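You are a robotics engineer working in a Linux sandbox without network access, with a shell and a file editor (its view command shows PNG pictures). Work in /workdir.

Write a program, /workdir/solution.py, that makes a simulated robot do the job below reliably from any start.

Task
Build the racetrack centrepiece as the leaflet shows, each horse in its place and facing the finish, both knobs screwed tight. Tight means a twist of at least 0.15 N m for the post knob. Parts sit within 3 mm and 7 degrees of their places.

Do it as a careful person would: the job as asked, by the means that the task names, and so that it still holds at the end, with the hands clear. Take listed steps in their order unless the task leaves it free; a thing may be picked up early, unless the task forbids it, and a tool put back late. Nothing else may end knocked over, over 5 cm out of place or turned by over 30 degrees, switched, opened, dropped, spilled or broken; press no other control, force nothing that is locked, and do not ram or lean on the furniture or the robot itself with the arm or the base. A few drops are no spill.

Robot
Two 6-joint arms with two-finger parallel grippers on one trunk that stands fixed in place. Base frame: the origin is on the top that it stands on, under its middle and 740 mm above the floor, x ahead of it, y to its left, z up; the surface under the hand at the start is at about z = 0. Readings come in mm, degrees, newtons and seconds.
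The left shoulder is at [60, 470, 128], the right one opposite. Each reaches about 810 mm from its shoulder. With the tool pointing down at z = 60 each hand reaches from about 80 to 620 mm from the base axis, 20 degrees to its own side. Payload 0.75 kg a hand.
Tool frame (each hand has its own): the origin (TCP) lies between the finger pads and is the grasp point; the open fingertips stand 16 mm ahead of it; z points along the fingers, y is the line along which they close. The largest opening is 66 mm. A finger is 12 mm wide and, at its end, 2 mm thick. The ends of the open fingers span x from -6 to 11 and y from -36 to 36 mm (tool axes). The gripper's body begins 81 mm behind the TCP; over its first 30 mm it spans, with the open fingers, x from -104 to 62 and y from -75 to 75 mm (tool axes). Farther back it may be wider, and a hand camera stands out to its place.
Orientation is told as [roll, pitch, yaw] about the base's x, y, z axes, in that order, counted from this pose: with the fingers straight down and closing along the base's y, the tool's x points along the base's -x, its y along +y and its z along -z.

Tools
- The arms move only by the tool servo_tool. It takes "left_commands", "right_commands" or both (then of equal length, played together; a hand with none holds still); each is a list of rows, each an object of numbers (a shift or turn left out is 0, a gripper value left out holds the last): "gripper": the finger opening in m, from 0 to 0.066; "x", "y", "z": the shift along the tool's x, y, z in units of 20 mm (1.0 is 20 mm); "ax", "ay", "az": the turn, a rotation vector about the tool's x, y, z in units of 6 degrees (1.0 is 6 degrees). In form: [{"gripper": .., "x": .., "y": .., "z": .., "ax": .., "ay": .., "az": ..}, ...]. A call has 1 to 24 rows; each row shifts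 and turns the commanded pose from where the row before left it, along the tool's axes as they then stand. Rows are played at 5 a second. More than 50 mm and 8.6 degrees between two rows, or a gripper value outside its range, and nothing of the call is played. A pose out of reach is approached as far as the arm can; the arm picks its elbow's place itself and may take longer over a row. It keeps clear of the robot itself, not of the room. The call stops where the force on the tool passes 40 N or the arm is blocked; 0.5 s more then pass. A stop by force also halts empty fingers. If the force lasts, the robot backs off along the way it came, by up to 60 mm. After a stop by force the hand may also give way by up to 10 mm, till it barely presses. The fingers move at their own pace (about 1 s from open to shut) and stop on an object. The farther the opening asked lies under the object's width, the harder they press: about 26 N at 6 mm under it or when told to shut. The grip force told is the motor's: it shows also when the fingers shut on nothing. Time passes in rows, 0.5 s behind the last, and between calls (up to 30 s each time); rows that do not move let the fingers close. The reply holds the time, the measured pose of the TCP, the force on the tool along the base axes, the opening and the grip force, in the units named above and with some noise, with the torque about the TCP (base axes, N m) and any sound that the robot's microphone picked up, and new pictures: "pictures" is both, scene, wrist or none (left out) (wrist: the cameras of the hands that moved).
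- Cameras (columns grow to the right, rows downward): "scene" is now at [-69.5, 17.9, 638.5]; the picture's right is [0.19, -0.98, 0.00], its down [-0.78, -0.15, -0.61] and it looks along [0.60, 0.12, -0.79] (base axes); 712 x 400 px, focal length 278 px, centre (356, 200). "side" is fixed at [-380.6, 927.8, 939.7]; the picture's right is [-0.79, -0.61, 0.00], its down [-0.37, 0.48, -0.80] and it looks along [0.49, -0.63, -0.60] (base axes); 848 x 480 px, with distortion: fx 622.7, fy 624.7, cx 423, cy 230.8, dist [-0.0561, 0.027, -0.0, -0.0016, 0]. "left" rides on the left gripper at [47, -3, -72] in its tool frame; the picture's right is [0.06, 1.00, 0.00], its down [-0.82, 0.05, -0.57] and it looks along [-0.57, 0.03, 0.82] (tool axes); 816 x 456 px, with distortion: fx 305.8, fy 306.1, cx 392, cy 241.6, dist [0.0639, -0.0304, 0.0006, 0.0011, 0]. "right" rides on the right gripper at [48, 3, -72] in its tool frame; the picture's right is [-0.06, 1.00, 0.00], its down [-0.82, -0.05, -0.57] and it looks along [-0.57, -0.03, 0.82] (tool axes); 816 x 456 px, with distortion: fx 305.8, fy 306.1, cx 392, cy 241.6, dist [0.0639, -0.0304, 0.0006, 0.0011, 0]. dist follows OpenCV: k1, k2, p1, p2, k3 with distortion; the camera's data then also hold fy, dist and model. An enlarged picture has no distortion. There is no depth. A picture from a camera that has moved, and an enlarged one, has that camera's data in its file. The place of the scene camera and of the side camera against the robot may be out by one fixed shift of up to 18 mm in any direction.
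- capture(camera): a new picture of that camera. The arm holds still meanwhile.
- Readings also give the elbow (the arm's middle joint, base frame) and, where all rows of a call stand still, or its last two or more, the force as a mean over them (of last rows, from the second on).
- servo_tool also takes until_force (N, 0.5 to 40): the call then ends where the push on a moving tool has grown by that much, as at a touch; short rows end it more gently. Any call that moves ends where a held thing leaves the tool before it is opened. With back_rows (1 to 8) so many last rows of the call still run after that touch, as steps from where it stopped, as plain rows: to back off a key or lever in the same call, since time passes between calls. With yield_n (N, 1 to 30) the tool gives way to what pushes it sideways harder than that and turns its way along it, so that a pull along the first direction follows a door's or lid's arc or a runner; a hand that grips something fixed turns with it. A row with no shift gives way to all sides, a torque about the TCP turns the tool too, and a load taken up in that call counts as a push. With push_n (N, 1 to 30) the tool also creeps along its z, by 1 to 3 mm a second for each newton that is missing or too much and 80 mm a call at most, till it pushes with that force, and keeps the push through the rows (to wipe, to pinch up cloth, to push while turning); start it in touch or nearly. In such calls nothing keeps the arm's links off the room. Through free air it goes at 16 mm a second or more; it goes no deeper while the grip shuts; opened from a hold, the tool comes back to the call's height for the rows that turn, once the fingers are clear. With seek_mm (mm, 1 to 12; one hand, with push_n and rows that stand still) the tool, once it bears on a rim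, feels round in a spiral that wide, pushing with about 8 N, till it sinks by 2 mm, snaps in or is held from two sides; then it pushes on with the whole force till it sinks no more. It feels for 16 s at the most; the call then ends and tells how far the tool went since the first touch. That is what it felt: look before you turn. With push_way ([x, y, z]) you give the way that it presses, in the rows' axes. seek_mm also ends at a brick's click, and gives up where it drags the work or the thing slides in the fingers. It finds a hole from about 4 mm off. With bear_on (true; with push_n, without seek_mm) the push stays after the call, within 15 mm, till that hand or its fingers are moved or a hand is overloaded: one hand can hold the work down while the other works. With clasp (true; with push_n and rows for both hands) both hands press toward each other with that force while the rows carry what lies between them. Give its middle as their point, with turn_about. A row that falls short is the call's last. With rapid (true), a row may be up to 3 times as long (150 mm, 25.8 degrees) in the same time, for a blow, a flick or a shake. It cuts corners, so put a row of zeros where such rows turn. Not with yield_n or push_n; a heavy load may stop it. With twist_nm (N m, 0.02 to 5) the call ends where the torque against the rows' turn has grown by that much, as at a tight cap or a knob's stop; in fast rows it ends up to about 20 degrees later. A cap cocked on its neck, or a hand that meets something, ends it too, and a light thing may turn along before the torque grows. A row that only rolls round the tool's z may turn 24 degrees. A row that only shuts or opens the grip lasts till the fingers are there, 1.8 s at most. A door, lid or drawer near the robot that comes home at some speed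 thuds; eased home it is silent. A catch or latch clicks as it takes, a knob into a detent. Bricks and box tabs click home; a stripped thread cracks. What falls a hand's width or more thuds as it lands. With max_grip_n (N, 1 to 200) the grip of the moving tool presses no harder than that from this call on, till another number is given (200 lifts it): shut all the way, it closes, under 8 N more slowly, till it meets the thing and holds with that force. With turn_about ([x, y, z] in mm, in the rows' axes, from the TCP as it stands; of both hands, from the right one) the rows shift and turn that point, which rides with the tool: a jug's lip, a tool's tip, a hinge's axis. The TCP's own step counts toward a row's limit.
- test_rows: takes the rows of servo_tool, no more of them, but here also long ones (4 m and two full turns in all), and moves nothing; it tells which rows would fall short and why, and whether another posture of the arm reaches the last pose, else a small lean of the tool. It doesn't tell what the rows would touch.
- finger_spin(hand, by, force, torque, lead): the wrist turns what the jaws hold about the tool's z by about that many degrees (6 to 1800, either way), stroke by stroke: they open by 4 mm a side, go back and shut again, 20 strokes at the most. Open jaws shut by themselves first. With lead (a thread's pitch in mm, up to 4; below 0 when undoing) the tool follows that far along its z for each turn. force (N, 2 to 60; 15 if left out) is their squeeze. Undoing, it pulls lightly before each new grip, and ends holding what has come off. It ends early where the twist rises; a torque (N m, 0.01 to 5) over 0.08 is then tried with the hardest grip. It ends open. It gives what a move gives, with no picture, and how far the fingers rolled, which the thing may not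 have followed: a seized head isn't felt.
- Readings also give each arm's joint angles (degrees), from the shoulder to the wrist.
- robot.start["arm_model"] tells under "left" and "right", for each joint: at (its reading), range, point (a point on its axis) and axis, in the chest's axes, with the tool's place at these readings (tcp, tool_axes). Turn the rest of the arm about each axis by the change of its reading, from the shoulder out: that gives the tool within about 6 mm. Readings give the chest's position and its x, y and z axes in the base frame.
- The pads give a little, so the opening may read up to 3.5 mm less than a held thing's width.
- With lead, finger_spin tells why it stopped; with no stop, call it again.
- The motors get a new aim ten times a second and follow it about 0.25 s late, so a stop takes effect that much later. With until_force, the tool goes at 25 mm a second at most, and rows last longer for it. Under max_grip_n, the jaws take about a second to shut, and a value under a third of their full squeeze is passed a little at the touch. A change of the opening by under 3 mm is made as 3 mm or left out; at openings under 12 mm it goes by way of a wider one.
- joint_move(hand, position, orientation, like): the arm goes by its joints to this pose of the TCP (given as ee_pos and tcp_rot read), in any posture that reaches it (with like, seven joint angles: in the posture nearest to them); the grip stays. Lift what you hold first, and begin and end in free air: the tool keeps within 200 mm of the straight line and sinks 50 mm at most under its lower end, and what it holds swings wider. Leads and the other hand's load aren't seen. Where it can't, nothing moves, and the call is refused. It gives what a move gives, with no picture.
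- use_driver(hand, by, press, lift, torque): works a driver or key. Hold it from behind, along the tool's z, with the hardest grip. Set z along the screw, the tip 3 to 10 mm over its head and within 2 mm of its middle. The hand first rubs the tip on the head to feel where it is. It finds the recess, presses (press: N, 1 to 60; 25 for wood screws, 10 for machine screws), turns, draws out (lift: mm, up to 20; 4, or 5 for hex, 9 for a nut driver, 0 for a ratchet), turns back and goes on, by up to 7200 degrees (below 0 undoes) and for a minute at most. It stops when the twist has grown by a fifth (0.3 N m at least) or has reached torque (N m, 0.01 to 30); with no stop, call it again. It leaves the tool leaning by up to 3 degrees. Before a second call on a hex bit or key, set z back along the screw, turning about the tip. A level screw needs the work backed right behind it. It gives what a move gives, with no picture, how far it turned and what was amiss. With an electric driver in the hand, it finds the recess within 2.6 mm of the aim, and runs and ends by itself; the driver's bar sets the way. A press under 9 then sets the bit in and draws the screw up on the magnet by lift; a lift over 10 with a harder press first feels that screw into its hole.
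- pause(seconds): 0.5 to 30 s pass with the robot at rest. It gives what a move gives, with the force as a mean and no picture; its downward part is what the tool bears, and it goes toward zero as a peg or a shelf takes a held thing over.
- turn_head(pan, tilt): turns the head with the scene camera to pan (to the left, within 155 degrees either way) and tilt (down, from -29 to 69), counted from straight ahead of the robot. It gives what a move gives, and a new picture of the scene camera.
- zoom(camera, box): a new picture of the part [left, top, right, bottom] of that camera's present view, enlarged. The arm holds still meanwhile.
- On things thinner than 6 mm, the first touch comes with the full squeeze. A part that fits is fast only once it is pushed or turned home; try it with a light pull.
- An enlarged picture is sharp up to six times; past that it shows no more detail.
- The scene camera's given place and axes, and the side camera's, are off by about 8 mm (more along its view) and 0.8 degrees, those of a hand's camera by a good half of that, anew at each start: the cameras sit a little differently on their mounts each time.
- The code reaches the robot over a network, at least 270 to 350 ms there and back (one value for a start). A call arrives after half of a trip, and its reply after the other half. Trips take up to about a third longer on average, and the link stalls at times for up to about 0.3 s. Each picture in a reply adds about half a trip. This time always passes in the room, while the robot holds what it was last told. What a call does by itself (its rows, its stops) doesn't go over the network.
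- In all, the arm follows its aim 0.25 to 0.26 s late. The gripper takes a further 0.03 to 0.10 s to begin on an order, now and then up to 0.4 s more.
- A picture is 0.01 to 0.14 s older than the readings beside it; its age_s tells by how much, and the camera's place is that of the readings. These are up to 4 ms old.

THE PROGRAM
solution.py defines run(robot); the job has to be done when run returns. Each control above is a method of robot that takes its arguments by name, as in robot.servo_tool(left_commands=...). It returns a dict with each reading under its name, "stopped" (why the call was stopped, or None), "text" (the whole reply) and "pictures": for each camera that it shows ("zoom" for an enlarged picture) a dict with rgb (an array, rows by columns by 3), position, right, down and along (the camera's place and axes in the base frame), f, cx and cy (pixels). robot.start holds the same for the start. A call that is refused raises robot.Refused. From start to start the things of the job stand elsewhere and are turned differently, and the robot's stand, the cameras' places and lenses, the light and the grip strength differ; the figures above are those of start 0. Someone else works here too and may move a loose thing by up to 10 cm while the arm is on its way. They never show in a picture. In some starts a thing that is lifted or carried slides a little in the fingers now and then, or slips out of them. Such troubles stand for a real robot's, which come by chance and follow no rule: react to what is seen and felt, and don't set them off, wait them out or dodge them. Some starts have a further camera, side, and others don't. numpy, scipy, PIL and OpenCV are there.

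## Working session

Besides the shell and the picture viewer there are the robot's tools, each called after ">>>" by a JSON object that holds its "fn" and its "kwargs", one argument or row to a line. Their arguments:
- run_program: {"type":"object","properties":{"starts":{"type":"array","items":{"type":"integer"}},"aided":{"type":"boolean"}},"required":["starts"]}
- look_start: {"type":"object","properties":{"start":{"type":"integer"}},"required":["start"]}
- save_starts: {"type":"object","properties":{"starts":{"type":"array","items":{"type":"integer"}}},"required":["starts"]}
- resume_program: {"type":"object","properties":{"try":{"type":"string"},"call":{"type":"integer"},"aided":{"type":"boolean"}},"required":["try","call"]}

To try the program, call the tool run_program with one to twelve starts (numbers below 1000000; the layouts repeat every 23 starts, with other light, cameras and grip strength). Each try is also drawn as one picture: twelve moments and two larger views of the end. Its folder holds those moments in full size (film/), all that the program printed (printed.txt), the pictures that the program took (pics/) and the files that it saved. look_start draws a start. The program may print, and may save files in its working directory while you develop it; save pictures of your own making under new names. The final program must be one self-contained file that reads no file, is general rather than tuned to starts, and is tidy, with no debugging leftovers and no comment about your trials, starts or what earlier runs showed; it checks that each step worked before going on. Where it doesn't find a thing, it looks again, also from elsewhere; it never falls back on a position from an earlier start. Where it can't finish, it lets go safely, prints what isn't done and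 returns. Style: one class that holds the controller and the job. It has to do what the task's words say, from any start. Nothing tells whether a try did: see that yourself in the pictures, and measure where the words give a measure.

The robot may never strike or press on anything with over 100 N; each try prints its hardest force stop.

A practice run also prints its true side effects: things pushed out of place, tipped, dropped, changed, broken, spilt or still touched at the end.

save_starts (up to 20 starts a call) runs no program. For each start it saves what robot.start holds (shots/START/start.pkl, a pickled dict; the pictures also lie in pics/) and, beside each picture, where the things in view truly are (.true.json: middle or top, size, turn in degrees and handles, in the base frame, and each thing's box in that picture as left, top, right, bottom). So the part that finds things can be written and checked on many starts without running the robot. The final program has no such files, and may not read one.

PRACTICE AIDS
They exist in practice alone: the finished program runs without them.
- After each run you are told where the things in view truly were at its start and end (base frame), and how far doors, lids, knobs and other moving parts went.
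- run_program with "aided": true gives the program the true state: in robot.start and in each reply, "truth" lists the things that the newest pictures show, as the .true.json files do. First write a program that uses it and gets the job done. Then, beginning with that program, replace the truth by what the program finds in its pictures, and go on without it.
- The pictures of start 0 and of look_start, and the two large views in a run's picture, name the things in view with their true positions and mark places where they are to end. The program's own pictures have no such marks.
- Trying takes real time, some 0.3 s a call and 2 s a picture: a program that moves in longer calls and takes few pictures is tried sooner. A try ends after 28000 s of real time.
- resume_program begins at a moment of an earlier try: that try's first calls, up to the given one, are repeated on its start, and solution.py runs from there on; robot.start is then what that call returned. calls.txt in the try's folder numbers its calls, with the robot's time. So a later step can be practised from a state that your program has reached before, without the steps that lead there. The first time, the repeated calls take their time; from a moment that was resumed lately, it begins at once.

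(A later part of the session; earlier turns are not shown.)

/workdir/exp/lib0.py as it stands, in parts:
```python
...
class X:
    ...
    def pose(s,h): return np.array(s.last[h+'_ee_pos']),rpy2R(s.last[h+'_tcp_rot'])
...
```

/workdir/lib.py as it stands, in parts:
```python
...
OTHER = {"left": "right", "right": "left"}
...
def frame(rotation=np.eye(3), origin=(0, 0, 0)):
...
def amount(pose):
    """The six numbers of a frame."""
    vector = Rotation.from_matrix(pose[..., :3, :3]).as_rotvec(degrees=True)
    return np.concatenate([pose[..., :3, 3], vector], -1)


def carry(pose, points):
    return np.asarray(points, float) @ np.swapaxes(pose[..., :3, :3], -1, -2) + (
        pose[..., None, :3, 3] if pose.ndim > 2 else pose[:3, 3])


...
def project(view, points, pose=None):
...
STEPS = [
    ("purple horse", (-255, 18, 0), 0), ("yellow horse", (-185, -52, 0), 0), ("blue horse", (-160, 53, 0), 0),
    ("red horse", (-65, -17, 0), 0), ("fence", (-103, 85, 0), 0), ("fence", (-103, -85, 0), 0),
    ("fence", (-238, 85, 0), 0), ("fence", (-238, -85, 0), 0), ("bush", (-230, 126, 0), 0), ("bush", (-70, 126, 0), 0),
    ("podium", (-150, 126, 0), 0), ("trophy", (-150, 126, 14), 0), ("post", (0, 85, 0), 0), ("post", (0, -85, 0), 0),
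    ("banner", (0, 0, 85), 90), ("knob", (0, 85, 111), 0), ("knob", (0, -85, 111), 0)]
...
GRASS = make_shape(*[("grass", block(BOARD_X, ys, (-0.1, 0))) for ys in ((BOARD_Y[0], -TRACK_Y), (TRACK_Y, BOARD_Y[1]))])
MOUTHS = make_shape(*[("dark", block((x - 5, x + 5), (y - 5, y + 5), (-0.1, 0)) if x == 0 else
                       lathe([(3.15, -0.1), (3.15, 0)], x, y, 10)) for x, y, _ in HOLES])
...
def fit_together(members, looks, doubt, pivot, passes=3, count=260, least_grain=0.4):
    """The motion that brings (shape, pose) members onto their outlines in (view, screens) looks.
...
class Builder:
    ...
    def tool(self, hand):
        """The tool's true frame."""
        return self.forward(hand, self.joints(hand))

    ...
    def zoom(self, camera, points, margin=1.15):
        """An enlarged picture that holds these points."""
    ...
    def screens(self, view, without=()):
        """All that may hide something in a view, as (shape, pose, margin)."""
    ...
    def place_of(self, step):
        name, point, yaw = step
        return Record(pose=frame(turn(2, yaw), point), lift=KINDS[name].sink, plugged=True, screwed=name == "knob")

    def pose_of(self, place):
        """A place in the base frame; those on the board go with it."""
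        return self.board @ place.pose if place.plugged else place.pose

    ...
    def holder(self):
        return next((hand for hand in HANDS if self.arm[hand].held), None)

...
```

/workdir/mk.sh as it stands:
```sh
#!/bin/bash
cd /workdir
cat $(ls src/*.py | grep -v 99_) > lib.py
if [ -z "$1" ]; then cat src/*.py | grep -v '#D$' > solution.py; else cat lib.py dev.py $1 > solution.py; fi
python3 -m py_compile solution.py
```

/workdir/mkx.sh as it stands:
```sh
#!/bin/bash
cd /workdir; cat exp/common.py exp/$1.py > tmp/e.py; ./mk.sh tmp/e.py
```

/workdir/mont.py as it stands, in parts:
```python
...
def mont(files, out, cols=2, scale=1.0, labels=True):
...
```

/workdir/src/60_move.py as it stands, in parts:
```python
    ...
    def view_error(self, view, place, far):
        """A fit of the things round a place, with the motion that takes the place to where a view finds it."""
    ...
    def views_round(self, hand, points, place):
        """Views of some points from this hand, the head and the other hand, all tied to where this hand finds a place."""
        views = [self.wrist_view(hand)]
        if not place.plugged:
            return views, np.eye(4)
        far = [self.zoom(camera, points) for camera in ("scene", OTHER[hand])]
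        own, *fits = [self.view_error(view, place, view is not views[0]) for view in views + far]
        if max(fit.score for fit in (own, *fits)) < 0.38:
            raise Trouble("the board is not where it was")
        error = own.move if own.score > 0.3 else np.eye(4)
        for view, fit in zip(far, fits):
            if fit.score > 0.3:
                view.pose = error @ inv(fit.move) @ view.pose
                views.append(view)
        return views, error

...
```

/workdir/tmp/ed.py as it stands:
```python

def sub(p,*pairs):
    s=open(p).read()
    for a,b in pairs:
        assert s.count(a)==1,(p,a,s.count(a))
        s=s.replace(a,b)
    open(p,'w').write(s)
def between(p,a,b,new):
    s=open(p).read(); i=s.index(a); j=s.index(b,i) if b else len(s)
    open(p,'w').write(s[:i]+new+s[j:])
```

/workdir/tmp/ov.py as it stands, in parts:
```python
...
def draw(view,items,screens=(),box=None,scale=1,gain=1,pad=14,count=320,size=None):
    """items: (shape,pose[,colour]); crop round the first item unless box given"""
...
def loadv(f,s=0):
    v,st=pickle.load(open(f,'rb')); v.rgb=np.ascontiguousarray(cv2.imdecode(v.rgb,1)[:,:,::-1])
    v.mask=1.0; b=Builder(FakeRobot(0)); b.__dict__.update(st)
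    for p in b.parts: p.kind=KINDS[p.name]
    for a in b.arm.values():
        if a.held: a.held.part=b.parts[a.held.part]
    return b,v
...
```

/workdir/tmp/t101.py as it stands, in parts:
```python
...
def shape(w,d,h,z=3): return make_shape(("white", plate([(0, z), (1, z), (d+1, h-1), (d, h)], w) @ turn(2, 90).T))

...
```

```bash
cd /workdir && grep -n "def zoom" -A22 src/*.py | cut -c1-180; grep -h "TROUBLE the banner" runs/035_start1012/log.txt runs/035_start1021/log.txt; cat > tmp/t127.py <<'EOF'
from t122 import *
ims=[]
for a in sys.argv[1:]:
        run,n=a.split(':'); n=int(n)
        f=[g for k in range(n+1,n+9) for g in glob.glob(f'runs/{run}/v/{k:04d}_zleft.pkl')][0]
        b,v=loadv(f); h=b.holder(); held=b.arm[h].held
        held.part.pose=b.tool(h)@held.in_hand
        place=b.place_of([s for s in STEPS if s[0]=='banner'][0]); near=b.pose_of(place)[:3,3]
        built=[p for p in b.parts if p.plugged and norm((p.pose[:3,3]-near)[:2])<110]
        marks=[(GRASS,b.board),(MOUTHS,b.board)]+[(p.kind.shape,p.pose) for p in built]
        pivot=frame(v.pose[:3,:3],near); s=''
        for dy,sl in ((0,1.5),(0,4)):
            f=fit_together(marks,[(v,b.screens(v))],(sl,sl,1,.2,.2,.3),pivot,4,500)
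            s+=' %.3f %s %s'%(f.score,amount(inv(pivot)@f.move@pivot)[:2].round(1),f.scores)
        print(run[-4:],n,s)
        H,W=v.rgb.shape[:2]
        ims.append(draw(v,[(sh,f.move@p) for sh,p in marks],b.screens(v,b.parts),box=np.array([0,0,W,H]),size=(900,500),count=200))
mont(ims,'tmp/a.png',2)
EOF
rm -f tmp/a.png; python3 tmp/t127.py 036_start1014:553 $(grep -h "TROUBLE the banner" runs/035_start1012/log.txt | head -1 | sed 's/\[\([0-9]*\)\].*/035_start1012:\1/') $(grep -h "TROUBLE the banner" runs/035_start1021/log.txt | head -1 | sed 's/\[\([0-9]*\)\].*/035_start1021:\1/')
```

```text
src/20_calib.py:14:    def zoom(self, camera, points, margin=1.15):
src/20_calib.py-15-        """An enlarged picture that holds these points."""
src/20_calib.py-16-        whole = self.overview if camera == "scene" else self.hand_view(camera, self.arm[camera].picture)
src/20_calib.py-17-        pixels = project(whole, points)
src/20_calib.py-18-        size = np.array(whole.rgb.shape[1::-1])
src/20_calib.py-19-        half = np.clip((np.ptp(pixels, axis=0) * margin / size).max(), 1 / 6, 1) * size / 2
src/20_calib.py-20-        middle = np.clip((pixels.min(0) + pixels.max(0)) / 2, half, size - half)
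src/20_calib.py-21-        box = np.r_[np.floor(middle - half), np.ceil(middle + half)].clip(0, np.r_[size, size])
src/20_calib.py-22-        reply = self.call("zoom", camera=camera, box=[int(edge) for edge in box])
src/20_calib.py-23-        return make_view(reply["pictures"]["zoom"], whole.pose, self.gains[camera])
src/20_calib.py-24-
src/20_calib.py-25-    def balance(self, camera):
src/20_calib.py-26-        """Takes out a camera's colour cast, going by the table in front of the board."""
src/20_calib.py-27-        spots = carry(self.board, skin(block(BOARD_X, (BOARD_Y[0] - 140, BOARD_Y[0] - 20), (-BOARD_HEIGHT, -BOARD_HEIGHT))))
src/20_calib.py-28-        view = self.zoom(camera, spots)
src/20_calib.py-29-        pixels = project(view, spots)
src/20_calib.py-30-        colours = sample(view.rgb, pixels)
src/20_calib.py-31-        colours = colours[in_picture(view, pixels) & (colours.min(1) > 70) & (colours.max(1) < 250)]
src/20_calib.py-32-        if len(colours) > 0.2 * len(spots):
src/20_calib.py-33-            self.gains[camera] = np.clip(self.gains[camera] * TABLE_COLOUR / np.median(colours / colours[:, 1:2], 0), 0.8, 1.25)
src/20_calib.py-34-        print("  gains", camera, len(colours), len(spots), self.gains[camera])  #D
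src/20_calib.py-35-
src/20_calib.py-36-    def rough_board(self, view):
[972] TROUBLE the banner does not go in
[1018] TROUBLE the banner does not go in
[565] TROUBLE the banner does not go in
1014 553  0.722 [2.4 2.3] [(365, 0.65), (7, 0.59), (119, 0.69), (311, 0.78), (303, 0.78)] 0.721 [2.4 2.4] [(365, 0.65), (6, 0.65), (119, 0.69), (311, 0.78), (303, 0.77)]
1012 972  0.636 [0.6 2.5] [(369, 0.6), (117, 0.58), (298, 0.74), (296, 0.81)] 0.739 [0.6 4.1] [(371, 0.68), (117, 0.74), (301, 0.78), (300, 0.84)]
1021 565  0.704 [-0.8  3.7] [(386, 0.68), (171, 0.75), (298, 0.74), (297, 0.69)] 0.705 [-0.8  3.8] [(386, 0.67), (171, 0.76), (298, 0.74), (297, 0.69)]
```

View /workdir/tmp/a.png

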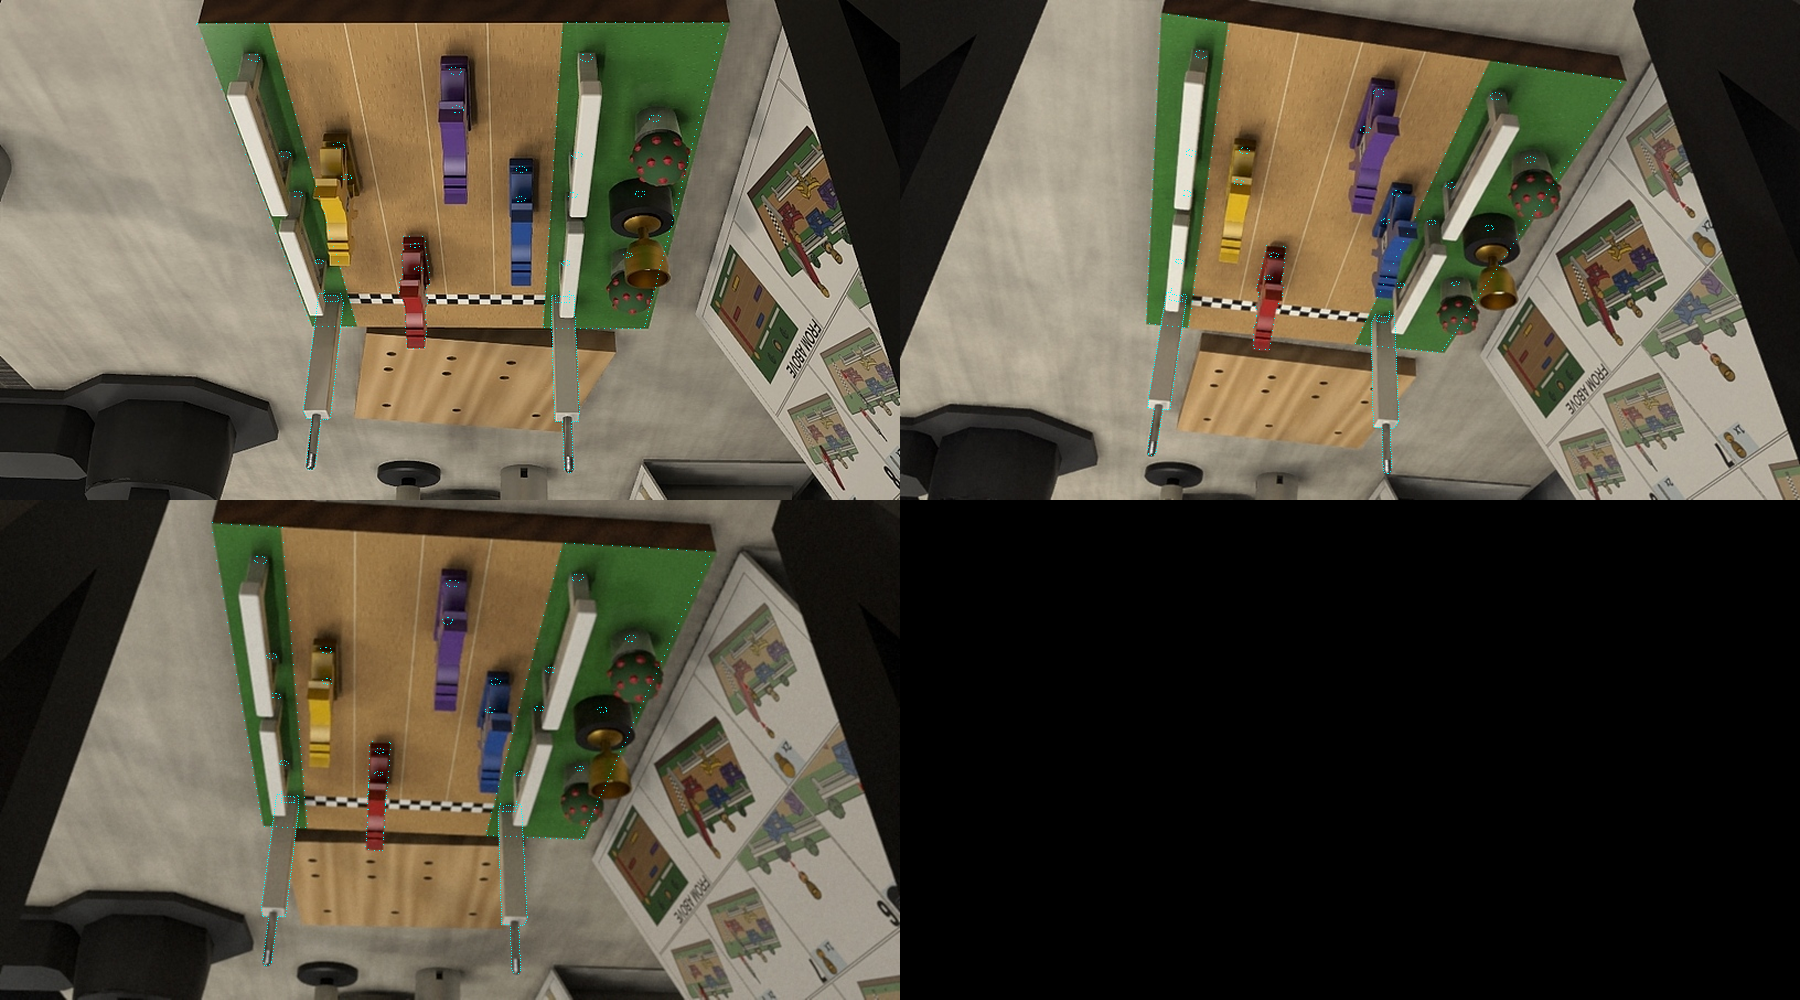

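```bash
cd /workdir && cat > tmp/e1.py <<'EOF'
from ed import *
sub("src/60_move.py",
("""        far = [self.zoom(camera, points) for camera in ("scene", OTHER[hand])]
""",
"""        if not place.screwed:
            points = np.r_[points, points * (1, 1, 0) + (0, 0, self.board[2, 3])]
        far = [self.zoom(camera, points) for camera in ("scene", OTHER[hand])]
"""))
EOF
python3 tmp/e1.py; ./mkx.sh e9; grep -n "def make_view" -A10 src/*.py | cut -c1-200; cat > tmp/t128.py <<'EOF'
from t122 import *
for a in sys.argv[1:]:
        run,n=a.split(':'); n=int(n)
        f=[g for k in range(n+1,n+9) for g in glob.glob(f'runs/{run}/v/{k:04d}_zleft.pkl')][0]
        b,v=loadv(f); h=b.holder(); held=b.arm[h].held
        held.part.pose=b.tool(h)@held.in_hand
        place=b.place_of([s for s in STEPS if s[0]=='banner'][0])
        pts=np.concatenate([carry(p,held.part.kind.shape.corners) for p in (held.part.pose,b.pose_of(place))])
        pts=np.r_[pts,pts*(1,1,0)+(0,0,b.board[2,3])]; px=project(v,pts); top=int(px[:,1].min()-0.075*np.ptp(px[:,1]))
        v.rgb=np.ascontiguousarray(v.rgb[top:]); v.centre=v.centre-(0,top)
        print(run,top,np.ptp(px,axis=0)); b.view_error(v,place,True)
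EOF
python3 tmp/t128.py 036_start1014:553 036_start1014:599 035_start1012:972 035_start1012:1018 035_start1021:565
```

```text
src/01_geom.py:77:def make_view(picture, pose, gains=1.0):
src/01_geom.py-78-    """A picture with its lens; pixel centres lie at whole numbers. mask tells where to search it for parts."""
src/01_geom.py-79-    return Record(rgb=np.clip(np.asarray(picture["rgb"]) * gains + 0.5, 0, 255).astype(np.uint8), pose=pose, mask=1.0,
src/01_geom.py-80-                  focal=np.array([picture["f"], picture.get("fy", picture["f"])], float),
src/01_geom.py-81-                  centre=np.array([picture["cx"], picture["cy"]]) - 0.5,
src/01_geom.py-82-                  dist=np.array(picture.get("dist", np.zeros(5)), float))
src/01_geom.py-83-
src/01_geom.py-84-
src/01_geom.py-85-def told_pose(picture):
src/01_geom.py-86-    u, _, vt = np.linalg.svd(np.array([picture["right"], picture["down"], picture["along"]], float).T)
src/01_geom.py-87-    return frame(u @ vt, picture["position"])
036_start1014 223 [264.29 503.5 ]
  error 0.75 [(123, 0.69), (101, 0.7), (313, 0.78), (304, 0.79)] [ 2.44  2.35 -2.44 -0.08  0.03  0.22]
036_start1014 225 [264.21 483.01]
  error 0.77 [(122, 0.71), (100, 0.73), (312, 0.79), (304, 0.81)] [ 2.25  2.9  -1.09 -0.04  0.05  0.19]
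035_start1012 221 [241.33 484.3 ]
  error 0.78 [(131, 0.7), (107, 0.8), (302, 0.77), (299, 0.85)] [ 0.43  4.69 -1.95 -0.21  0.15  0.03]
035_start1012 221 [241.32 483.54]
  error 0.79 [(130, 0.7), (107, 0.79), (301, 0.78), (298, 0.86)] [ 0.92  4.63 -2.14 -0.21  0.22  0.07]
035_start1021 224 [255.94 483.75]
  error 0.74 [(128, 0.72), (156, 0.77), (296, 0.75), (298, 0.7)] [-0.8   3.92  0.12 -0.09  0.04  0.05]
```

```bash
cd /workdir && ./mkx.sh e9
```

```text
(no output)
```

>>> {"fn": "run_program", "kwargs": {
  "starts": [1012,1014,1017,1036,1038,1039,1041,1042,1044,1045,1046,1049]
}}

```text
start 1012: the program ran to its end; ended at 1678 s after 1098 calls; force stops 0; side effects: none; picture: runs/037_start1012/film.png
truly, at the start (base frame, mm): track fence middle [202.0, 368.0, 30.0], turned -93.0 degrees; track fence middle [252.0, 365.0, 30.0], turned -93.0 degrees; track fence middle [302.0, 362.0, 30.0], turned -93.0 degrees; track fence middle [352.0, 359.0, 30.0], turned -93.0 degrees; red racehorse middle [397.0, -226.0, 38.0], turned -96.0 degrees; blue racehorse middle [298.0, -215.0, 38.0], turned -96.0 degrees; yellow racehorse middle [447.0, -232.0, 38.0], turned -96.0 degrees; purple racehorse middle [348.0, -221.0, 38.0], turned -96.0 degrees; finish post middle [233.0, 467.0, 73.0], turned -93.0 degrees; finish post middle [313.0, 462.0, 73.0], turned -93.0 degrees; finish banner middle [566.0, -274.0, 13.0], turned 85.0 degrees; rose bush middle [253.0, -305.0, 26.0], turned -115.0 degrees; rose bush middle [200.0, -360.0, 26.0], turned -3.0 degrees; podium middle [151.0, -272.0, 16.0], turned -160.0 degrees; gold trophy middle [654.0, 333.0, 21.0], turned 103.0 degrees; post knob middle [506.0, 542.0, 12.0], turned 87.0 degrees
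truly, at the end (base frame, mm): track fence middle [266.0, 43.0, 32.0], turned -93.0 degrees; track fence middle [443.0, 169.0, 32.0], turned -93.0 degrees; track fence middle [273.0, 178.0, 32.0], turned 87.0 degrees; track fence middle [436.0, 34.0, 32.0], turned -93.0 degrees; red racehorse middle [332.0, 2.0, 40.0], turned -93.0 degrees; blue racehorse middle [407.0, 93.0, 40.0], turned -93.0 degrees; yellow racehorse middle [303.0, 123.0, 40.0], turned -93.0 degrees; purple racehorse middle [377.0, 190.0, 40.0], turned -93.0 degrees; finish post middle [430.0, -69.0, 75.0], turned 83.0 degrees; finish post middle [261.0, -60.0, 75.0], turned 173.0 degrees; finish banner middle [346.0, -65.0, 118.0], turned -3.0 degrees; rose bush middle [483.0, 159.0, 35.0], turned -40.0 degrees; rose bush middle [475.0, -1.0, 35.0], turned 12.0 degrees; podium middle [479.0, 79.0, 25.0], turned -105.0 degrees; gold trophy middle [479.0, 78.0, 55.0], turned 115.0 degrees; post knob middle [261.0, -60.0, 146.0], turned 116.0 degrees
left [] t 1675.3

start 1014: the program ran to its end; ended at 1356 s after 936 calls; force stops 0; side effects: none; picture: runs/037_start1014/film.png
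truly, at the start (base frame, mm): track fence middle [232.0, 269.0, 30.0], turned -92.0 degrees; track fence middle [282.0, 268.0, 30.0], turned -92.0 degrees; track fence middle [332.0, 267.0, 30.0], turned -92.0 degrees; track fence middle [382.0, 265.0, 30.0], turned -92.0 degrees; red racehorse middle [384.0, -281.0, 38.0], turned -96.0 degrees; blue racehorse middle [285.0, -271.0, 38.0], turned -96.0 degrees; yellow racehorse middle [434.0, -286.0, 38.0], turned -96.0 degrees; purple racehorse middle [335.0, -276.0, 38.0], turned -96.0 degrees; finish post middle [260.0, 369.0, 73.0], turned -92.0 degrees; finish post middle [340.0, 366.0, 73.0], turned -92.0 degrees; finish banner middle [573.0, -340.0, 13.0], turned 62.0 degrees; rose bush middle [122.0, -220.0, 26.0], turned 47.0 degrees; rose bush middle [414.0, -502.0, 26.0], turned 170.0 degrees; podium middle [46.0, -282.0, 16.0], turned -98.0 degrees; gold trophy middle [358.0, 455.0, 21.0], turned 6.0 degrees; post knob middle [467.0, 342.0, 12.0], turned 91.0 degrees
truly, at the end (base frame, mm): track fence middle [405.0, -35.0, 32.0], turned 94.0 degrees; track fence middle [236.0, -47.0, 32.0], turned -86.0 degrees; track fence middle [395.0, 101.0, 32.0], turned -86.0 degrees; track fence middle [225.0, 88.0, 32.0], turned -86.0 degrees; red racehorse middle [306.0, -79.0, 40.0], turned -86.0 degrees; blue racehorse middle [369.0, 20.0, 40.0], turned -86.0 degrees; yellow racehorse middle [263.0, 37.0, 40.0], turned -86.0 degrees; purple racehorse middle [327.0, 113.0, 40.0], turned -86.0 degrees; finish post middle [413.0, -137.0, 75.0], turned 91.0 degrees; finish post middle [243.0, -150.0, 75.0], turned -180.0 degrees; finish banner middle [328.0, -143.0, 118.0], turned 4.0 degrees; rose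 bush middle [437.0, 96.0, 35.0], turned 51.0 degrees; rose bush middle [449.0, -64.0, 35.0], turned -129.0 degrees; podium middle [443.0, 15.0, 25.0], turned -29.0 degrees; gold trophy middle [443.0, 16.0, 55.0], turned 7.0 degrees; post knob middle [413.0, -137.0, 146.0], turned 70.0 degrees
left [] t 1354.0

start 1017: the program ran to its end; ended at 1486 s after 969 calls; force stops 0; side effects: none; picture: runs/037_start1017/film.png
truly, at the start (base frame, mm): track fence middle [202.0, 335.0, 30.0], turned -106.0 degrees; track fence middle [250.0, 321.0, 30.0], turned -106.0 degrees; track fence middle [298.0, 307.0, 30.0], turned -106.0 degrees; track fence middle [346.0, 293.0, 30.0], turned -106.0 degrees; red racehorse middle [313.0, -299.0, 38.0], turned -90.0 degrees; blue racehorse middle [213.0, -299.0, 38.0], turned -90.0 degrees; yellow racehorse middle [363.0, -299.0, 38.0], turned -90.0 degrees; purple racehorse middle [263.0, -299.0, 38.0], turned -90.0 degrees; finish post middle [255.0, 424.0, 73.0], turned -106.0 degrees; finish post middle [331.0, 401.0, 73.0], turned -106.0 degrees; finish banner middle [552.0, -362.0, 13.0], turned -103.0 degrees; rose bush middle [125.0, -138.0, 26.0], turned -33.0 degrees; rose bush middle [405.0, -520.0, 26.0], turned -171.0 degrees; podium middle [358.0, -404.0, 23.0], turned -90.0 degrees; gold trophy middle [459.0, 402.0, 21.0], turned -102.0 degrees; post knob middle [574.0, 405.0, 12.0], turned -146.0 degrees
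truly, at the end (base frame, mm): track fence middle [433.0, -25.0, 32.0], turned 94.0 degrees; track fence middle [424.0, 110.0, 32.0], turned -86.0 degrees; track fence middle [255.0, 99.0, 32.0], turned 94.0 degrees; track fence middle [264.0, -36.0, 32.0], turned -86.0 degrees; red racehorse middle [333.0, -69.0, 40.0], turned -86.0 degrees; blue racehorse middle [398.0, 31.0, 40.0], turned -87.0 degrees; yellow racehorse middle [291.0, 49.0, 40.0], turned -86.0 degrees; purple racehorse middle [356.0, 123.0, 40.0], turned -86.0 degrees; finish post middle [440.0, -127.0, 75.0], turned -90.0 degrees; finish post middle [270.0, -138.0, 75.0], turned -91.0 degrees; finish banner middle [356.0, -133.0, 118.0], turned -176.0 degrees; rose bush middle [465.0, 106.0, 35.0], turned 18.0 degrees; rose bush middle [476.0, -55.0, 35.0], turned -124.0 degrees; podium middle [471.0, 25.0, 25.0], turned 79.0 degrees; gold trophy middle [471.0, 24.0, 55.0], turned -105.0 degrees; post knob middle [270.0, -138.0, 146.0], turned 70.0 degrees
left [] t 1483.3

start 1036: the program ran to its end; ended at 2048 s after 1236 calls; force stops 0; side effects: none; picture: runs/037_start1036/film.png
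truly, at the start (base frame, mm): track fence middle [234.0, 364.0, 30.0], turned -91.0 degrees; track fence middle [284.0, 362.0, 30.0], turned -91.0 degrees; track fence middle [334.0, 361.0, 30.0], turned -91.0 degrees; track fence middle [384.0, 360.0, 30.0], turned -91.0 degrees; red racehorse middle [422.0, -205.0, 38.0], turned -93.0 degrees; blue racehorse middle [322.0, -199.0, 38.0], turned -93.0 degrees; yellow racehorse middle [472.0, -207.0, 38.0], turned -93.0 degrees; purple racehorse middle [372.0, -202.0, 38.0], turned -93.0 degrees; finish post middle [261.0, 463.0, 73.0], turned -91.0 degrees; finish post middle [341.0, 461.0, 73.0], turned -91.0 degrees; finish banner middle [615.0, -303.0, 13.0], turned -80.0 degrees; rose bush middle [595.0, -368.0, 13.0], turned -128.0 degrees; rose bush middle [115.0, -306.0, 26.0], turned -4.0 degrees; podium middle [223.0, -288.0, 16.0], turned -155.0 degrees; gold trophy middle [503.0, 529.0, 21.0], turned -90.0 degrees; post knob middle [333.0, 552.0, 12.0], turned 21.0 degrees
truly, at the end (base frame, mm): track fence middle [265.0, 62.0, 32.0], turned -93.0 degrees; track fence middle [443.0, 187.0, 32.0], turned -93.0 degrees; track fence middle [273.0, 196.0, 32.0], turned 87.0 degrees; track fence middle [436.0, 52.0, 32.0], turned -93.0 degrees; red racehorse middle [331.0, 20.0, 40.0], turned -93.0 degrees; blue racehorse middle [407.0, 111.0, 40.0], turned -93.0 degrees; yellow racehorse middle [303.0, 142.0, 40.0], turned -93.0 degrees; purple racehorse middle [377.0, 207.0, 40.0], turned -93.0 degrees; finish post middle [429.0, -51.0, 75.0], turned 173.0 degrees; finish post middle [260.0, -41.0, 75.0], turned 173.0 degrees; finish banner middle [345.0, -47.0, 118.0], turned 177.0 degrees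; rose bush middle [474.0, 16.0, 35.0], turned 132.0 degrees; rose bush middle [482.0, 177.0, 35.0], turned 57.0 degrees; podium middle [479.0, 97.0, 25.0], turned -54.0 degrees; gold trophy middle [478.0, 97.0, 55.0], turned -138.0 degrees; post knob middle [260.0, -42.0, 147.0], turned 140.0 degrees
left [] t 2046.0

start 1038: the program ran to its end; ended at 2030 s after 1189 calls; force stops 0; side effects: none; picture: runs/037_start1038/film.png
truly, at the start (base frame, mm): track fence middle [259.0, 501.0, 30.0], turned -87.0 degrees; track fence middle [309.0, 504.0, 30.0], turned -87.0 degrees; track fence middle [359.0, 507.0, 30.0], turned -87.0 degrees; track fence middle [409.0, 510.0, 30.0], turned -87.0 degrees; red racehorse middle [381.0, -65.0, 38.0], turned -85.0 degrees; blue racehorse middle [281.0, -73.0, 38.0], turned -85.0 degrees; yellow racehorse middle [431.0, -61.0, 38.0], turned -85.0 degrees; purple racehorse middle [331.0, -69.0, 38.0], turned -85.0 degrees; finish post middle [279.0, 602.0, 73.0], turned -87.0 degrees; finish post middle [358.0, 607.0, 73.0], turned -87.0 degrees; finish banner middle [610.0, -229.0, 13.0], turned -95.0 degrees; rose bush middle [88.0, -26.0, 26.0], turned 114.0 degrees; rose bush middle [130.0, -190.0, 26.0], turned -144.0 degrees; podium middle [67.0, -212.0, 16.0], turned 81.0 degrees; gold trophy middle [564.0, 530.0, 21.0], turned 5.0 degrees; post knob middle [643.0, 446.0, 12.0], turned -154.0 degrees
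truly, at the end (base frame, mm): track fence middle [447.0, 167.0, 32.0], turned 87.0 degrees; track fence middle [284.0, 310.0, 32.0], turned 87.0 degrees; track fence middle [454.0, 301.0, 32.0], turned -93.0 degrees; track fence middle [277.0, 175.0, 32.0], turned -93.0 degrees; red racehorse middle [343.0, 134.0, 40.0], turned -93.0 degrees; blue racehorse middle [418.0, 225.0, 40.0], turned -93.0 degrees; yellow racehorse middle [315.0, 256.0, 40.0], turned -93.0 degrees; purple racehorse middle [388.0, 322.0, 40.0], turned -93.0 degrees; finish post middle [442.0, 64.0, 75.0], turned -97.0 degrees; finish post middle [272.0, 72.0, 75.0], turned 173.0 degrees; finish banner middle [357.0, 67.0, 118.0], turned -3.0 degrees; rose bush middle [494.0, 291.0, 35.0], turned 115.0 degrees; rose bush middle [486.0, 132.0, 35.0], turned -175.0 degrees; podium middle [490.0, 212.0, 25.0], turned 63.0 degrees; gold trophy middle [490.0, 212.0, 55.0], turned -42.0 degrees; post knob middle [272.0, 72.0, 147.0], turned 147.0 degrees
left [] t 2028.0

start 1039: the program ran to its end; ended at 1439 s after 981 calls; force stops 0; side effects: none; picture: runs/037_start1039/film.png
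truly, at the start (base frame, mm): track fence middle [230.0, 304.0, 30.0], turned -89.0 degrees; track fence middle [280.0, 305.0, 30.0], turned -89.0 degrees; track fence middle [330.0, 306.0, 30.0], turned -89.0 degrees; track fence middle [380.0, 306.0, 30.0], turned -89.0 degrees; red racehorse middle [352.0, -278.0, 38.0], turned -89.0 degrees; blue racehorse middle [252.0, -280.0, 38.0], turned -89.0 degrees; yellow racehorse middle [402.0, -276.0, 38.0], turned -89.0 degrees; purple racehorse middle [302.0, -279.0, 38.0], turned -89.0 degrees; finish post middle [253.0, 405.0, 73.0], turned -89.0 degrees; finish post middle [333.0, 406.0, 73.0], turned -89.0 degrees; finish banner middle [536.0, -310.0, 13.0], turned 146.0 degrees; rose bush middle [180.0, -353.0, 26.0], turned 95.0 degrees; rose bush middle [542.0, -440.0, 26.0], turned 20.0 degrees; podium middle [312.0, -499.0, 16.0], turned 77.0 degrees; gold trophy middle [550.0, 304.0, 21.0], turned 4.0 degrees; post knob middle [469.0, 279.0, 12.0], turned -57.0 degrees
truly, at the end (base frame, mm): track fence middle [243.0, -23.0, 32.0], turned -88.0 degrees; track fence middle [409.0, 117.0, 32.0], turned -89.0 degrees; track fence middle [239.0, 112.0, 32.0], turned 91.0 degrees; track fence middle [412.0, -19.0, 32.0], turned -89.0 degrees; red racehorse middle [311.0, -58.0, 40.0], turned -89.0 degrees; blue racehorse middle [379.0, 38.0, 40.0], turned -89.0 degrees; yellow racehorse middle [273.0, 60.0, 40.0], turned -89.0 degrees; purple racehorse middle [342.0, 132.0, 40.0], turned -89.0 degrees; finish post middle [415.0, -121.0, 75.0], turned 88.0 degrees; finish post middle [245.0, -125.0, 75.0], turned -93.0 degrees; finish banner middle [330.0, -124.0, 118.0], turned -179.0 degrees;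 rose bush middle [454.0, -51.0, 35.0], turned 66.0 degrees; rose bush middle [449.0, 110.0, 35.0], turned 158.0 degrees; podium middle [452.0, 30.0, 25.0], turned -128.0 degrees; gold trophy middle [452.0, 29.0, 55.0], turned -27.0 degrees; post knob middle [245.0, -125.0, 146.0], turned 90.0 degrees
left [] t 1436.6

start 1041: the program ran to its end; ended at 1519 s after 1006 calls; force stops 0; side effects: none; picture: runs/037_start1041/film.png
truly, at the start (base frame, mm): track fence middle [172.0, 322.0, 30.0], turned -125.0 degrees; track fence middle [213.0, 294.0, 30.0], turned -125.0 degrees; track fence middle [254.0, 265.0, 30.0], turned -125.0 degrees; track fence middle [295.0, 236.0, 30.0], turned -125.0 degrees; red racehorse middle [315.0, -324.0, 38.0], turned -92.0 degrees; blue racehorse middle [215.0, -320.0, 38.0], turned -92.0 degrees; yellow racehorse middle [365.0, -326.0, 38.0], turned -92.0 degrees; purple racehorse middle [265.0, -322.0, 38.0], turned -92.0 degrees; finish post middle [250.0, 390.0, 73.0], turned -125.0 degrees; finish post middle [315.0, 344.0, 73.0], turned -125.0 degrees; finish banner middle [578.0, -354.0, 13.0], turned 115.0 degrees; rose bush middle [97.0, -266.0, 26.0], turned 48.0 degrees; rose bush middle [437.0, -307.0, 26.0], turned 124.0 degrees; podium middle [467.0, -391.0, 16.0], turned 17.0 degrees; gold trophy middle [451.0, 443.0, 21.0], turned 110.0 degrees; post knob middle [537.0, 363.0, 12.0], turned 128.0 degrees
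truly, at the end (base frame, mm): track fence middle [392.0, -70.0, 32.0], turned 88.0 degrees; track fence middle [397.0, 65.0, 32.0], turned -93.0 degrees; track fence middle [228.0, 72.0, 32.0], turned 88.0 degrees; track fence middle [222.0, -62.0, 32.0], turned -93.0 degrees; red racehorse middle [288.0, -103.0, 40.0], turned -92.0 degrees; blue racehorse middle [362.0, -11.0, 40.0], turned -93.0 degrees; yellow racehorse middle [258.0, 19.0, 40.0], turned -92.0 degrees; purple racehorse middle [331.0, 85.0, 40.0], turned -93.0 degrees; finish post middle [387.0, -172.0, 75.0], turned 84.0 degrees; finish post middle [218.0, -165.0, 75.0], turned -97.0 degrees; finish banner middle [302.0, -169.0, 118.0], turned 178.0 degrees; rose bush middle [431.0, -105.0, 35.0], turned 12.0 degrees; rose bush middle [438.0, 55.0, 35.0], turned -69.0 degrees; podium middle [434.0, -24.0, 25.0], turned -132.0 degrees; gold trophy middle [434.0, -24.0, 55.0], turned 93.0 degrees; post knob middle [387.0, -172.0, 146.0], turned 73.0 degrees
left [] t 1516.1

start 1042: the program ran to its end; ended at 1456 s after 978 calls; force stops 0; side effects: none; picture: runs/037_start1042/film.png
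truly, at the start (base frame, mm): track fence middle [265.0, 292.0, 30.0], turned -93.0 degrees; track fence middle [315.0, 290.0, 30.0], turned -93.0 degrees; track fence middle [365.0, 288.0, 30.0], turned -93.0 degrees; track fence middle [415.0, 285.0, 30.0], turned -93.0 degrees; red racehorse middle [363.0, -270.0, 38.0], turned -91.0 degrees; blue racehorse middle [264.0, -268.0, 38.0], turned -91.0 degrees; yellow racehorse middle [413.0, -271.0, 38.0], turned -91.0 degrees; purple racehorse middle [313.0, -269.0, 38.0], turned -91.0 degrees; finish post middle [295.0, 391.0, 73.0], turned -93.0 degrees; finish post middle [375.0, 387.0, 73.0], turned -93.0 degrees; finish banner middle [517.0, -337.0, 13.0], turned 111.0 degrees; rose bush middle [35.0, -83.0, 26.0], turned -170.0 degrees; rose bush middle [92.0, -334.0, 26.0], turned 143.0 degrees; podium middle [363.0, -489.0, 16.0], turned 128.0 degrees; gold trophy middle [87.0, 206.0, 21.0], turned -74.0 degrees; post knob middle [548.0, 292.0, 12.0], turned 170.0 degrees
truly, at the end (base frame, mm): track fence middle [400.0, -36.0, 32.0], turned 86.0 degrees; track fence middle [231.0, -24.0, 32.0], turned -94.0 degrees; track fence middle [410.0, 99.0, 32.0], turned -94.0 degrees; track fence middle [240.0, 111.0, 32.0], turned -94.0 degrees; red racehorse middle [296.0, -67.0, 40.0], turned -94.0 degrees; blue racehorse middle [372.0, 24.0, 40.0], turned -94.0 degrees; yellow racehorse middle [269.0, 55.0, 40.0], turned -94.0 degrees; purple racehorse middle [344.0, 121.0, 40.0], turned -94.0 degrees; finish post middle [224.0, -127.0, 75.0], turned 172.0 degrees; finish post middle [393.0, -138.0, 75.0], turned 83.0 degrees; finish banner middle [308.0, -132.0, 118.0], turned 176.0 degrees;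 rose bush middle [448.0, 89.0, 35.0], turned -7.0 degrees; rose bush middle [439.0, -71.0, 35.0], turned -113.0 degrees; podium middle [444.0, 9.0, 25.0], turned -40.0 degrees; gold trophy middle [444.0, 9.0, 55.0], turned -77.0 degrees; post knob middle [393.0, -138.0, 146.0], turned 62.0 degrees
left [] t 1453.5

start 1044: the program ran to its end; ended at 1425 s after 956 calls; force stops 0; side effects: none; picture: runs/037_start1044/film.png
truly, at the start (base frame, mm): track fence middle [208.0, 382.0, 30.0], turned -114.0 degrees; track fence middle [254.0, 361.0, 30.0], turned -114.0 degrees; track fence middle [299.0, 340.0, 30.0], turned -114.0 degrees; track fence middle [345.0, 320.0, 30.0], turned -114.0 degrees; red racehorse middle [347.0, -258.0, 38.0], turned -90.0 degrees; blue racehorse middle [247.0, -258.0, 38.0], turned -90.0 degrees; yellow racehorse middle [397.0, -257.0, 38.0], turned -90.0 degrees; purple racehorse middle [297.0, -258.0, 38.0], turned -90.0 degrees; finish post middle [272.0, 462.0, 73.0], turned -114.0 degrees; finish post middle [345.0, 429.0, 73.0], turned -114.0 degrees; finish banner middle [558.0, -333.0, 13.0], turned -18.0 degrees; rose bush middle [285.0, -462.0, 26.0], turned -163.0 degrees; rose bush middle [533.0, -442.0, 26.0], turned -128.0 degrees; podium middle [132.0, -352.0, 16.0], turned -33.0 degrees; gold trophy middle [516.0, 458.0, 21.0], turned 19.0 degrees; post knob middle [454.0, 280.0, 12.0], turned 117.0 degrees
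truly, at the end (base frame, mm): track fence middle [240.0, -18.0, 32.0], turned -92.0 degrees; track fence middle [415.0, 111.0, 32.0], turned -92.0 degrees; track fence middle [245.0, 117.0, 32.0], turned 88.0 degrees; track fence middle [410.0, -24.0, 32.0], turned -92.0 degrees; red racehorse middle [306.0, -58.0, 40.0], turned -92.0 degrees; blue racehorse middle [380.0, 34.0, 40.0], turned -92.0 degrees; yellow racehorse middle [276.0, 63.0, 40.0], turned -92.0 degrees; purple racehorse middle [349.0, 131.0, 40.0], turned -92.0 degrees; finish post middle [406.0, -127.0, 75.0], turned -96.0 degrees; finish post middle [235.0, -121.0, 75.0], turned 174.0 degrees; finish banner middle [321.0, -124.0, 118.0], turned -2.0 degrees; rose bush middle [455.0, 101.0, 35.0], turned -41.0 degrees; rose bush middle [449.0, -59.0, 35.0], turned -111.0 degrees; podium middle [452.0, 21.0, 25.0], turned 115.0 degrees; gold trophy middle [451.0, 22.0, 55.0], turned -12.0 degrees; post knob middle [406.0, -127.0, 146.0], turned 69.0 degrees
left [] t 1423.0

start 1045: the program ran to its end; ended at 1391 s after 946 calls; force stops 0; side effects: none; picture: runs/037_start1045/film.png
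truly, at the start (base frame, mm): track fence middle [229.0, 319.0, 30.0], turned -87.0 degrees; track fence middle [279.0, 322.0, 30.0], turned -87.0 degrees; track fence middle [329.0, 325.0, 30.0], turned -87.0 degrees; track fence middle [378.0, 328.0, 30.0], turned -87.0 degrees; red racehorse middle [362.0, -261.0, 38.0], turned -87.0 degrees; blue racehorse middle [262.0, -267.0, 38.0], turned -87.0 degrees; yellow racehorse middle [412.0, -258.0, 38.0], turned -87.0 degrees; purple racehorse middle [312.0, -264.0, 38.0], turned -87.0 degrees; finish post middle [248.0, 420.0, 73.0], turned -87.0 degrees; finish post middle [328.0, 425.0, 73.0], turned -87.0 degrees; finish banner middle [617.0, -368.0, 13.0], turned 128.0 degrees; rose bush middle [339.0, -528.0, 13.0], turned -159.0 degrees; rose bush middle [197.0, -234.0, 26.0], turned 123.0 degrees; podium middle [506.0, -298.0, 16.0], turned -96.0 degrees; gold trophy middle [524.0, 265.0, 21.0], turned 41.0 degrees; post knob middle [108.0, 246.0, 12.0], turned 176.0 degrees
truly, at the end (base frame, mm): track fence middle [245.0, -9.0, 32.0], turned -87.0 degrees; track fence middle [407.0, 135.0, 32.0], turned -87.0 degrees; track fence middle [237.0, 126.0, 32.0], turned 93.0 degrees; track fence middle [414.0, 0.0, 32.0], turned -87.0 degrees; red racehorse middle [314.0, -43.0, 40.0], turned -87.0 degrees; blue racehorse middle [379.0, 55.0, 40.0], turned -87.0 degrees; yellow racehorse middle [273.0, 75.0, 40.0], turned -87.0 degrees; purple racehorse middle [339.0, 149.0, 40.0], turned -87.0 degrees; finish post middle [420.0, -102.0, 75.0], turned -90.0 degrees; finish post middle [250.0, -112.0, 75.0], turned 179.0 degrees; finish banner middle [335.0, -107.0, 118.0], turned -176.0 degrees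; rose bush middle [457.0, -31.0, 35.0], turned -116.0 degrees; rose bush middle [447.0, 130.0, 35.0], turned -170.0 degrees; podium middle [452.0, 49.0, 25.0], turned 132.0 degrees; gold trophy middle [452.0, 50.0, 55.0], turned 89.0 degrees; post knob middle [250.0, -112.0, 146.0], turned 91.0 degrees
left [] t 1388.9

start 1046: the program ran to its end; ended at 2432 s after 1579 calls; force stops 0; side effects: none; picture: runs/037_start1046/film.png
truly, at the start (base frame, mm): track fence middle [364.0, 471.0, 30.0], turned -99.0 degrees; track fence middle [413.0, 463.0, 30.0], turned -99.0 degrees; track fence middle [462.0, 455.0, 30.0], turned -99.0 degrees; track fence middle [512.0, 447.0, 30.0], turned -99.0 degrees; red racehorse middle [364.0, -119.0, 38.0], turned -94.0 degrees; blue racehorse middle [264.0, -112.0, 38.0], turned -94.0 degrees; yellow racehorse middle [413.0, -123.0, 38.0], turned -94.0 degrees; purple racehorse middle [314.0, -116.0, 38.0], turned -94.0 degrees; finish post middle [405.0, 565.0, 73.0], turned -99.0 degrees; finish post middle [484.0, 553.0, 73.0], turned -99.0 degrees; finish banner middle [546.0, -257.0, 13.0], turned -132.0 degrees; rose bush middle [252.0, -302.0, 26.0], turned -41.0 degrees; rose bush middle [337.0, -299.0, 13.0], turned 24.0 degrees; podium middle [568.0, -131.0, 16.0], turned -12.0 degrees; gold trophy middle [491.0, 670.0, 21.0], turned 31.0 degrees; post knob middle [258.0, 394.0, 12.0], turned 51.0 degrees
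truly, at the end (base frame, mm): track fence middle [287.0, 280.0, 32.0], turned 86.0 degrees; track fence middle [456.0, 269.0, 32.0], turned -94.0 degrees; track fence middle [447.0, 134.0, 32.0], turned -94.0 degrees; track fence middle [278.0, 145.0, 32.0], turned -94.0 degrees; red racehorse middle [343.0, 103.0, 40.0], turned -94.0 degrees; blue racehorse middle [419.0, 193.0, 40.0], turned -94.0 degrees; yellow racehorse middle [316.0, 225.0, 40.0], turned -94.0 degrees; purple racehorse middle [391.0, 290.0, 40.0], turned -94.0 degrees; finish post middle [441.0, 31.0, 75.0], turned -97.0 degrees; finish post middle [270.0, 42.0, 75.0], turned 172.0 degrees; finish banner middle [355.0, 36.0, 118.0], turned 176.0 degrees; rose bush middle [496.0, 258.0, 35.0], turned 28.0 degrees; rose bush middle [486.0, 99.0, 35.0], turned -122.0 degrees; podium middle [491.0, 178.0, 25.0], turned 106.0 degrees; gold trophy middle [491.0, 178.0, 55.0], turned -32.0 degrees; post knob middle [441.0, 31.0, 146.0], turned -33.0 degrees
left [] t 2430.0

start 1049: the program ran to its end; ended at 1695 s after 1057 calls; force stops 0; side effects: none; picture: runs/037_start1049/film.png
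truly, at the start (base frame, mm): track fence middle [362.0, 358.0, 30.0], turned -99.0 degrees; track fence middle [412.0, 350.0, 30.0], turned -99.0 degrees; track fence middle [461.0, 342.0, 30.0], turned -99.0 degrees; track fence middle [511.0, 334.0, 30.0], turned -99.0 degrees; red racehorse middle [402.0, -201.0, 38.0], turned -94.0 degrees; blue racehorse middle [303.0, -193.0, 38.0], turned -94.0 degrees; yellow racehorse middle [452.0, -204.0, 38.0], turned -94.0 degrees; purple racehorse middle [352.0, -197.0, 38.0], turned -94.0 degrees; finish post middle [403.0, 453.0, 73.0], turned -99.0 degrees; finish post middle [482.0, 440.0, 73.0], turned -99.0 degrees; finish banner middle [606.0, -352.0, 13.0], turned -67.0 degrees; rose bush middle [225.0, -381.0, 26.0], turned -1.0 degrees; rose bush middle [299.0, -455.0, 13.0], turned 154.0 degrees; podium middle [136.0, -355.0, 16.0], turned 99.0 degrees; gold trophy middle [228.0, 413.0, 21.0], turned 148.0 degrees; post knob middle [623.0, 285.0, 12.0], turned 45.0 degrees
truly, at the end (base frame, mm): track fence middle [273.0, 40.0, 32.0], turned -94.0 degrees; track fence middle [451.0, 163.0, 32.0], turned -94.0 degrees; track fence middle [282.0, 174.0, 32.0], turned 86.0 degrees; track fence middle [442.0, 28.0, 32.0], turned 86.0 degrees; red racehorse middle [338.0, -3.0, 40.0], turned -94.0 degrees; blue racehorse middle [414.0, 87.0, 40.0], turned -94.0 degrees; yellow racehorse middle [311.0, 119.0, 40.0], turned -94.0 degrees; purple racehorse middle [385.0, 184.0, 40.0], turned -94.0 degrees; finish post middle [266.0, -63.0, 75.0], turned 173.0 degrees; finish post middle [435.0, -75.0, 75.0], turned 82.0 degrees; finish banner middle [350.0, -69.0, 118.0], turned -4.0 degrees; rose bush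 middle [491.0, 152.0, 35.0], turned 88.0 degrees; rose bush middle [481.0, -8.0, 35.0], turned -124.0 degrees; podium middle [486.0, 72.0, 25.0], turned 152.0 degrees; gold trophy middle [486.0, 72.0, 55.0], turned -156.0 degrees; post knob middle [435.0, -75.0, 146.0], turned 57.0 degrees
left [] t 1692.4
```

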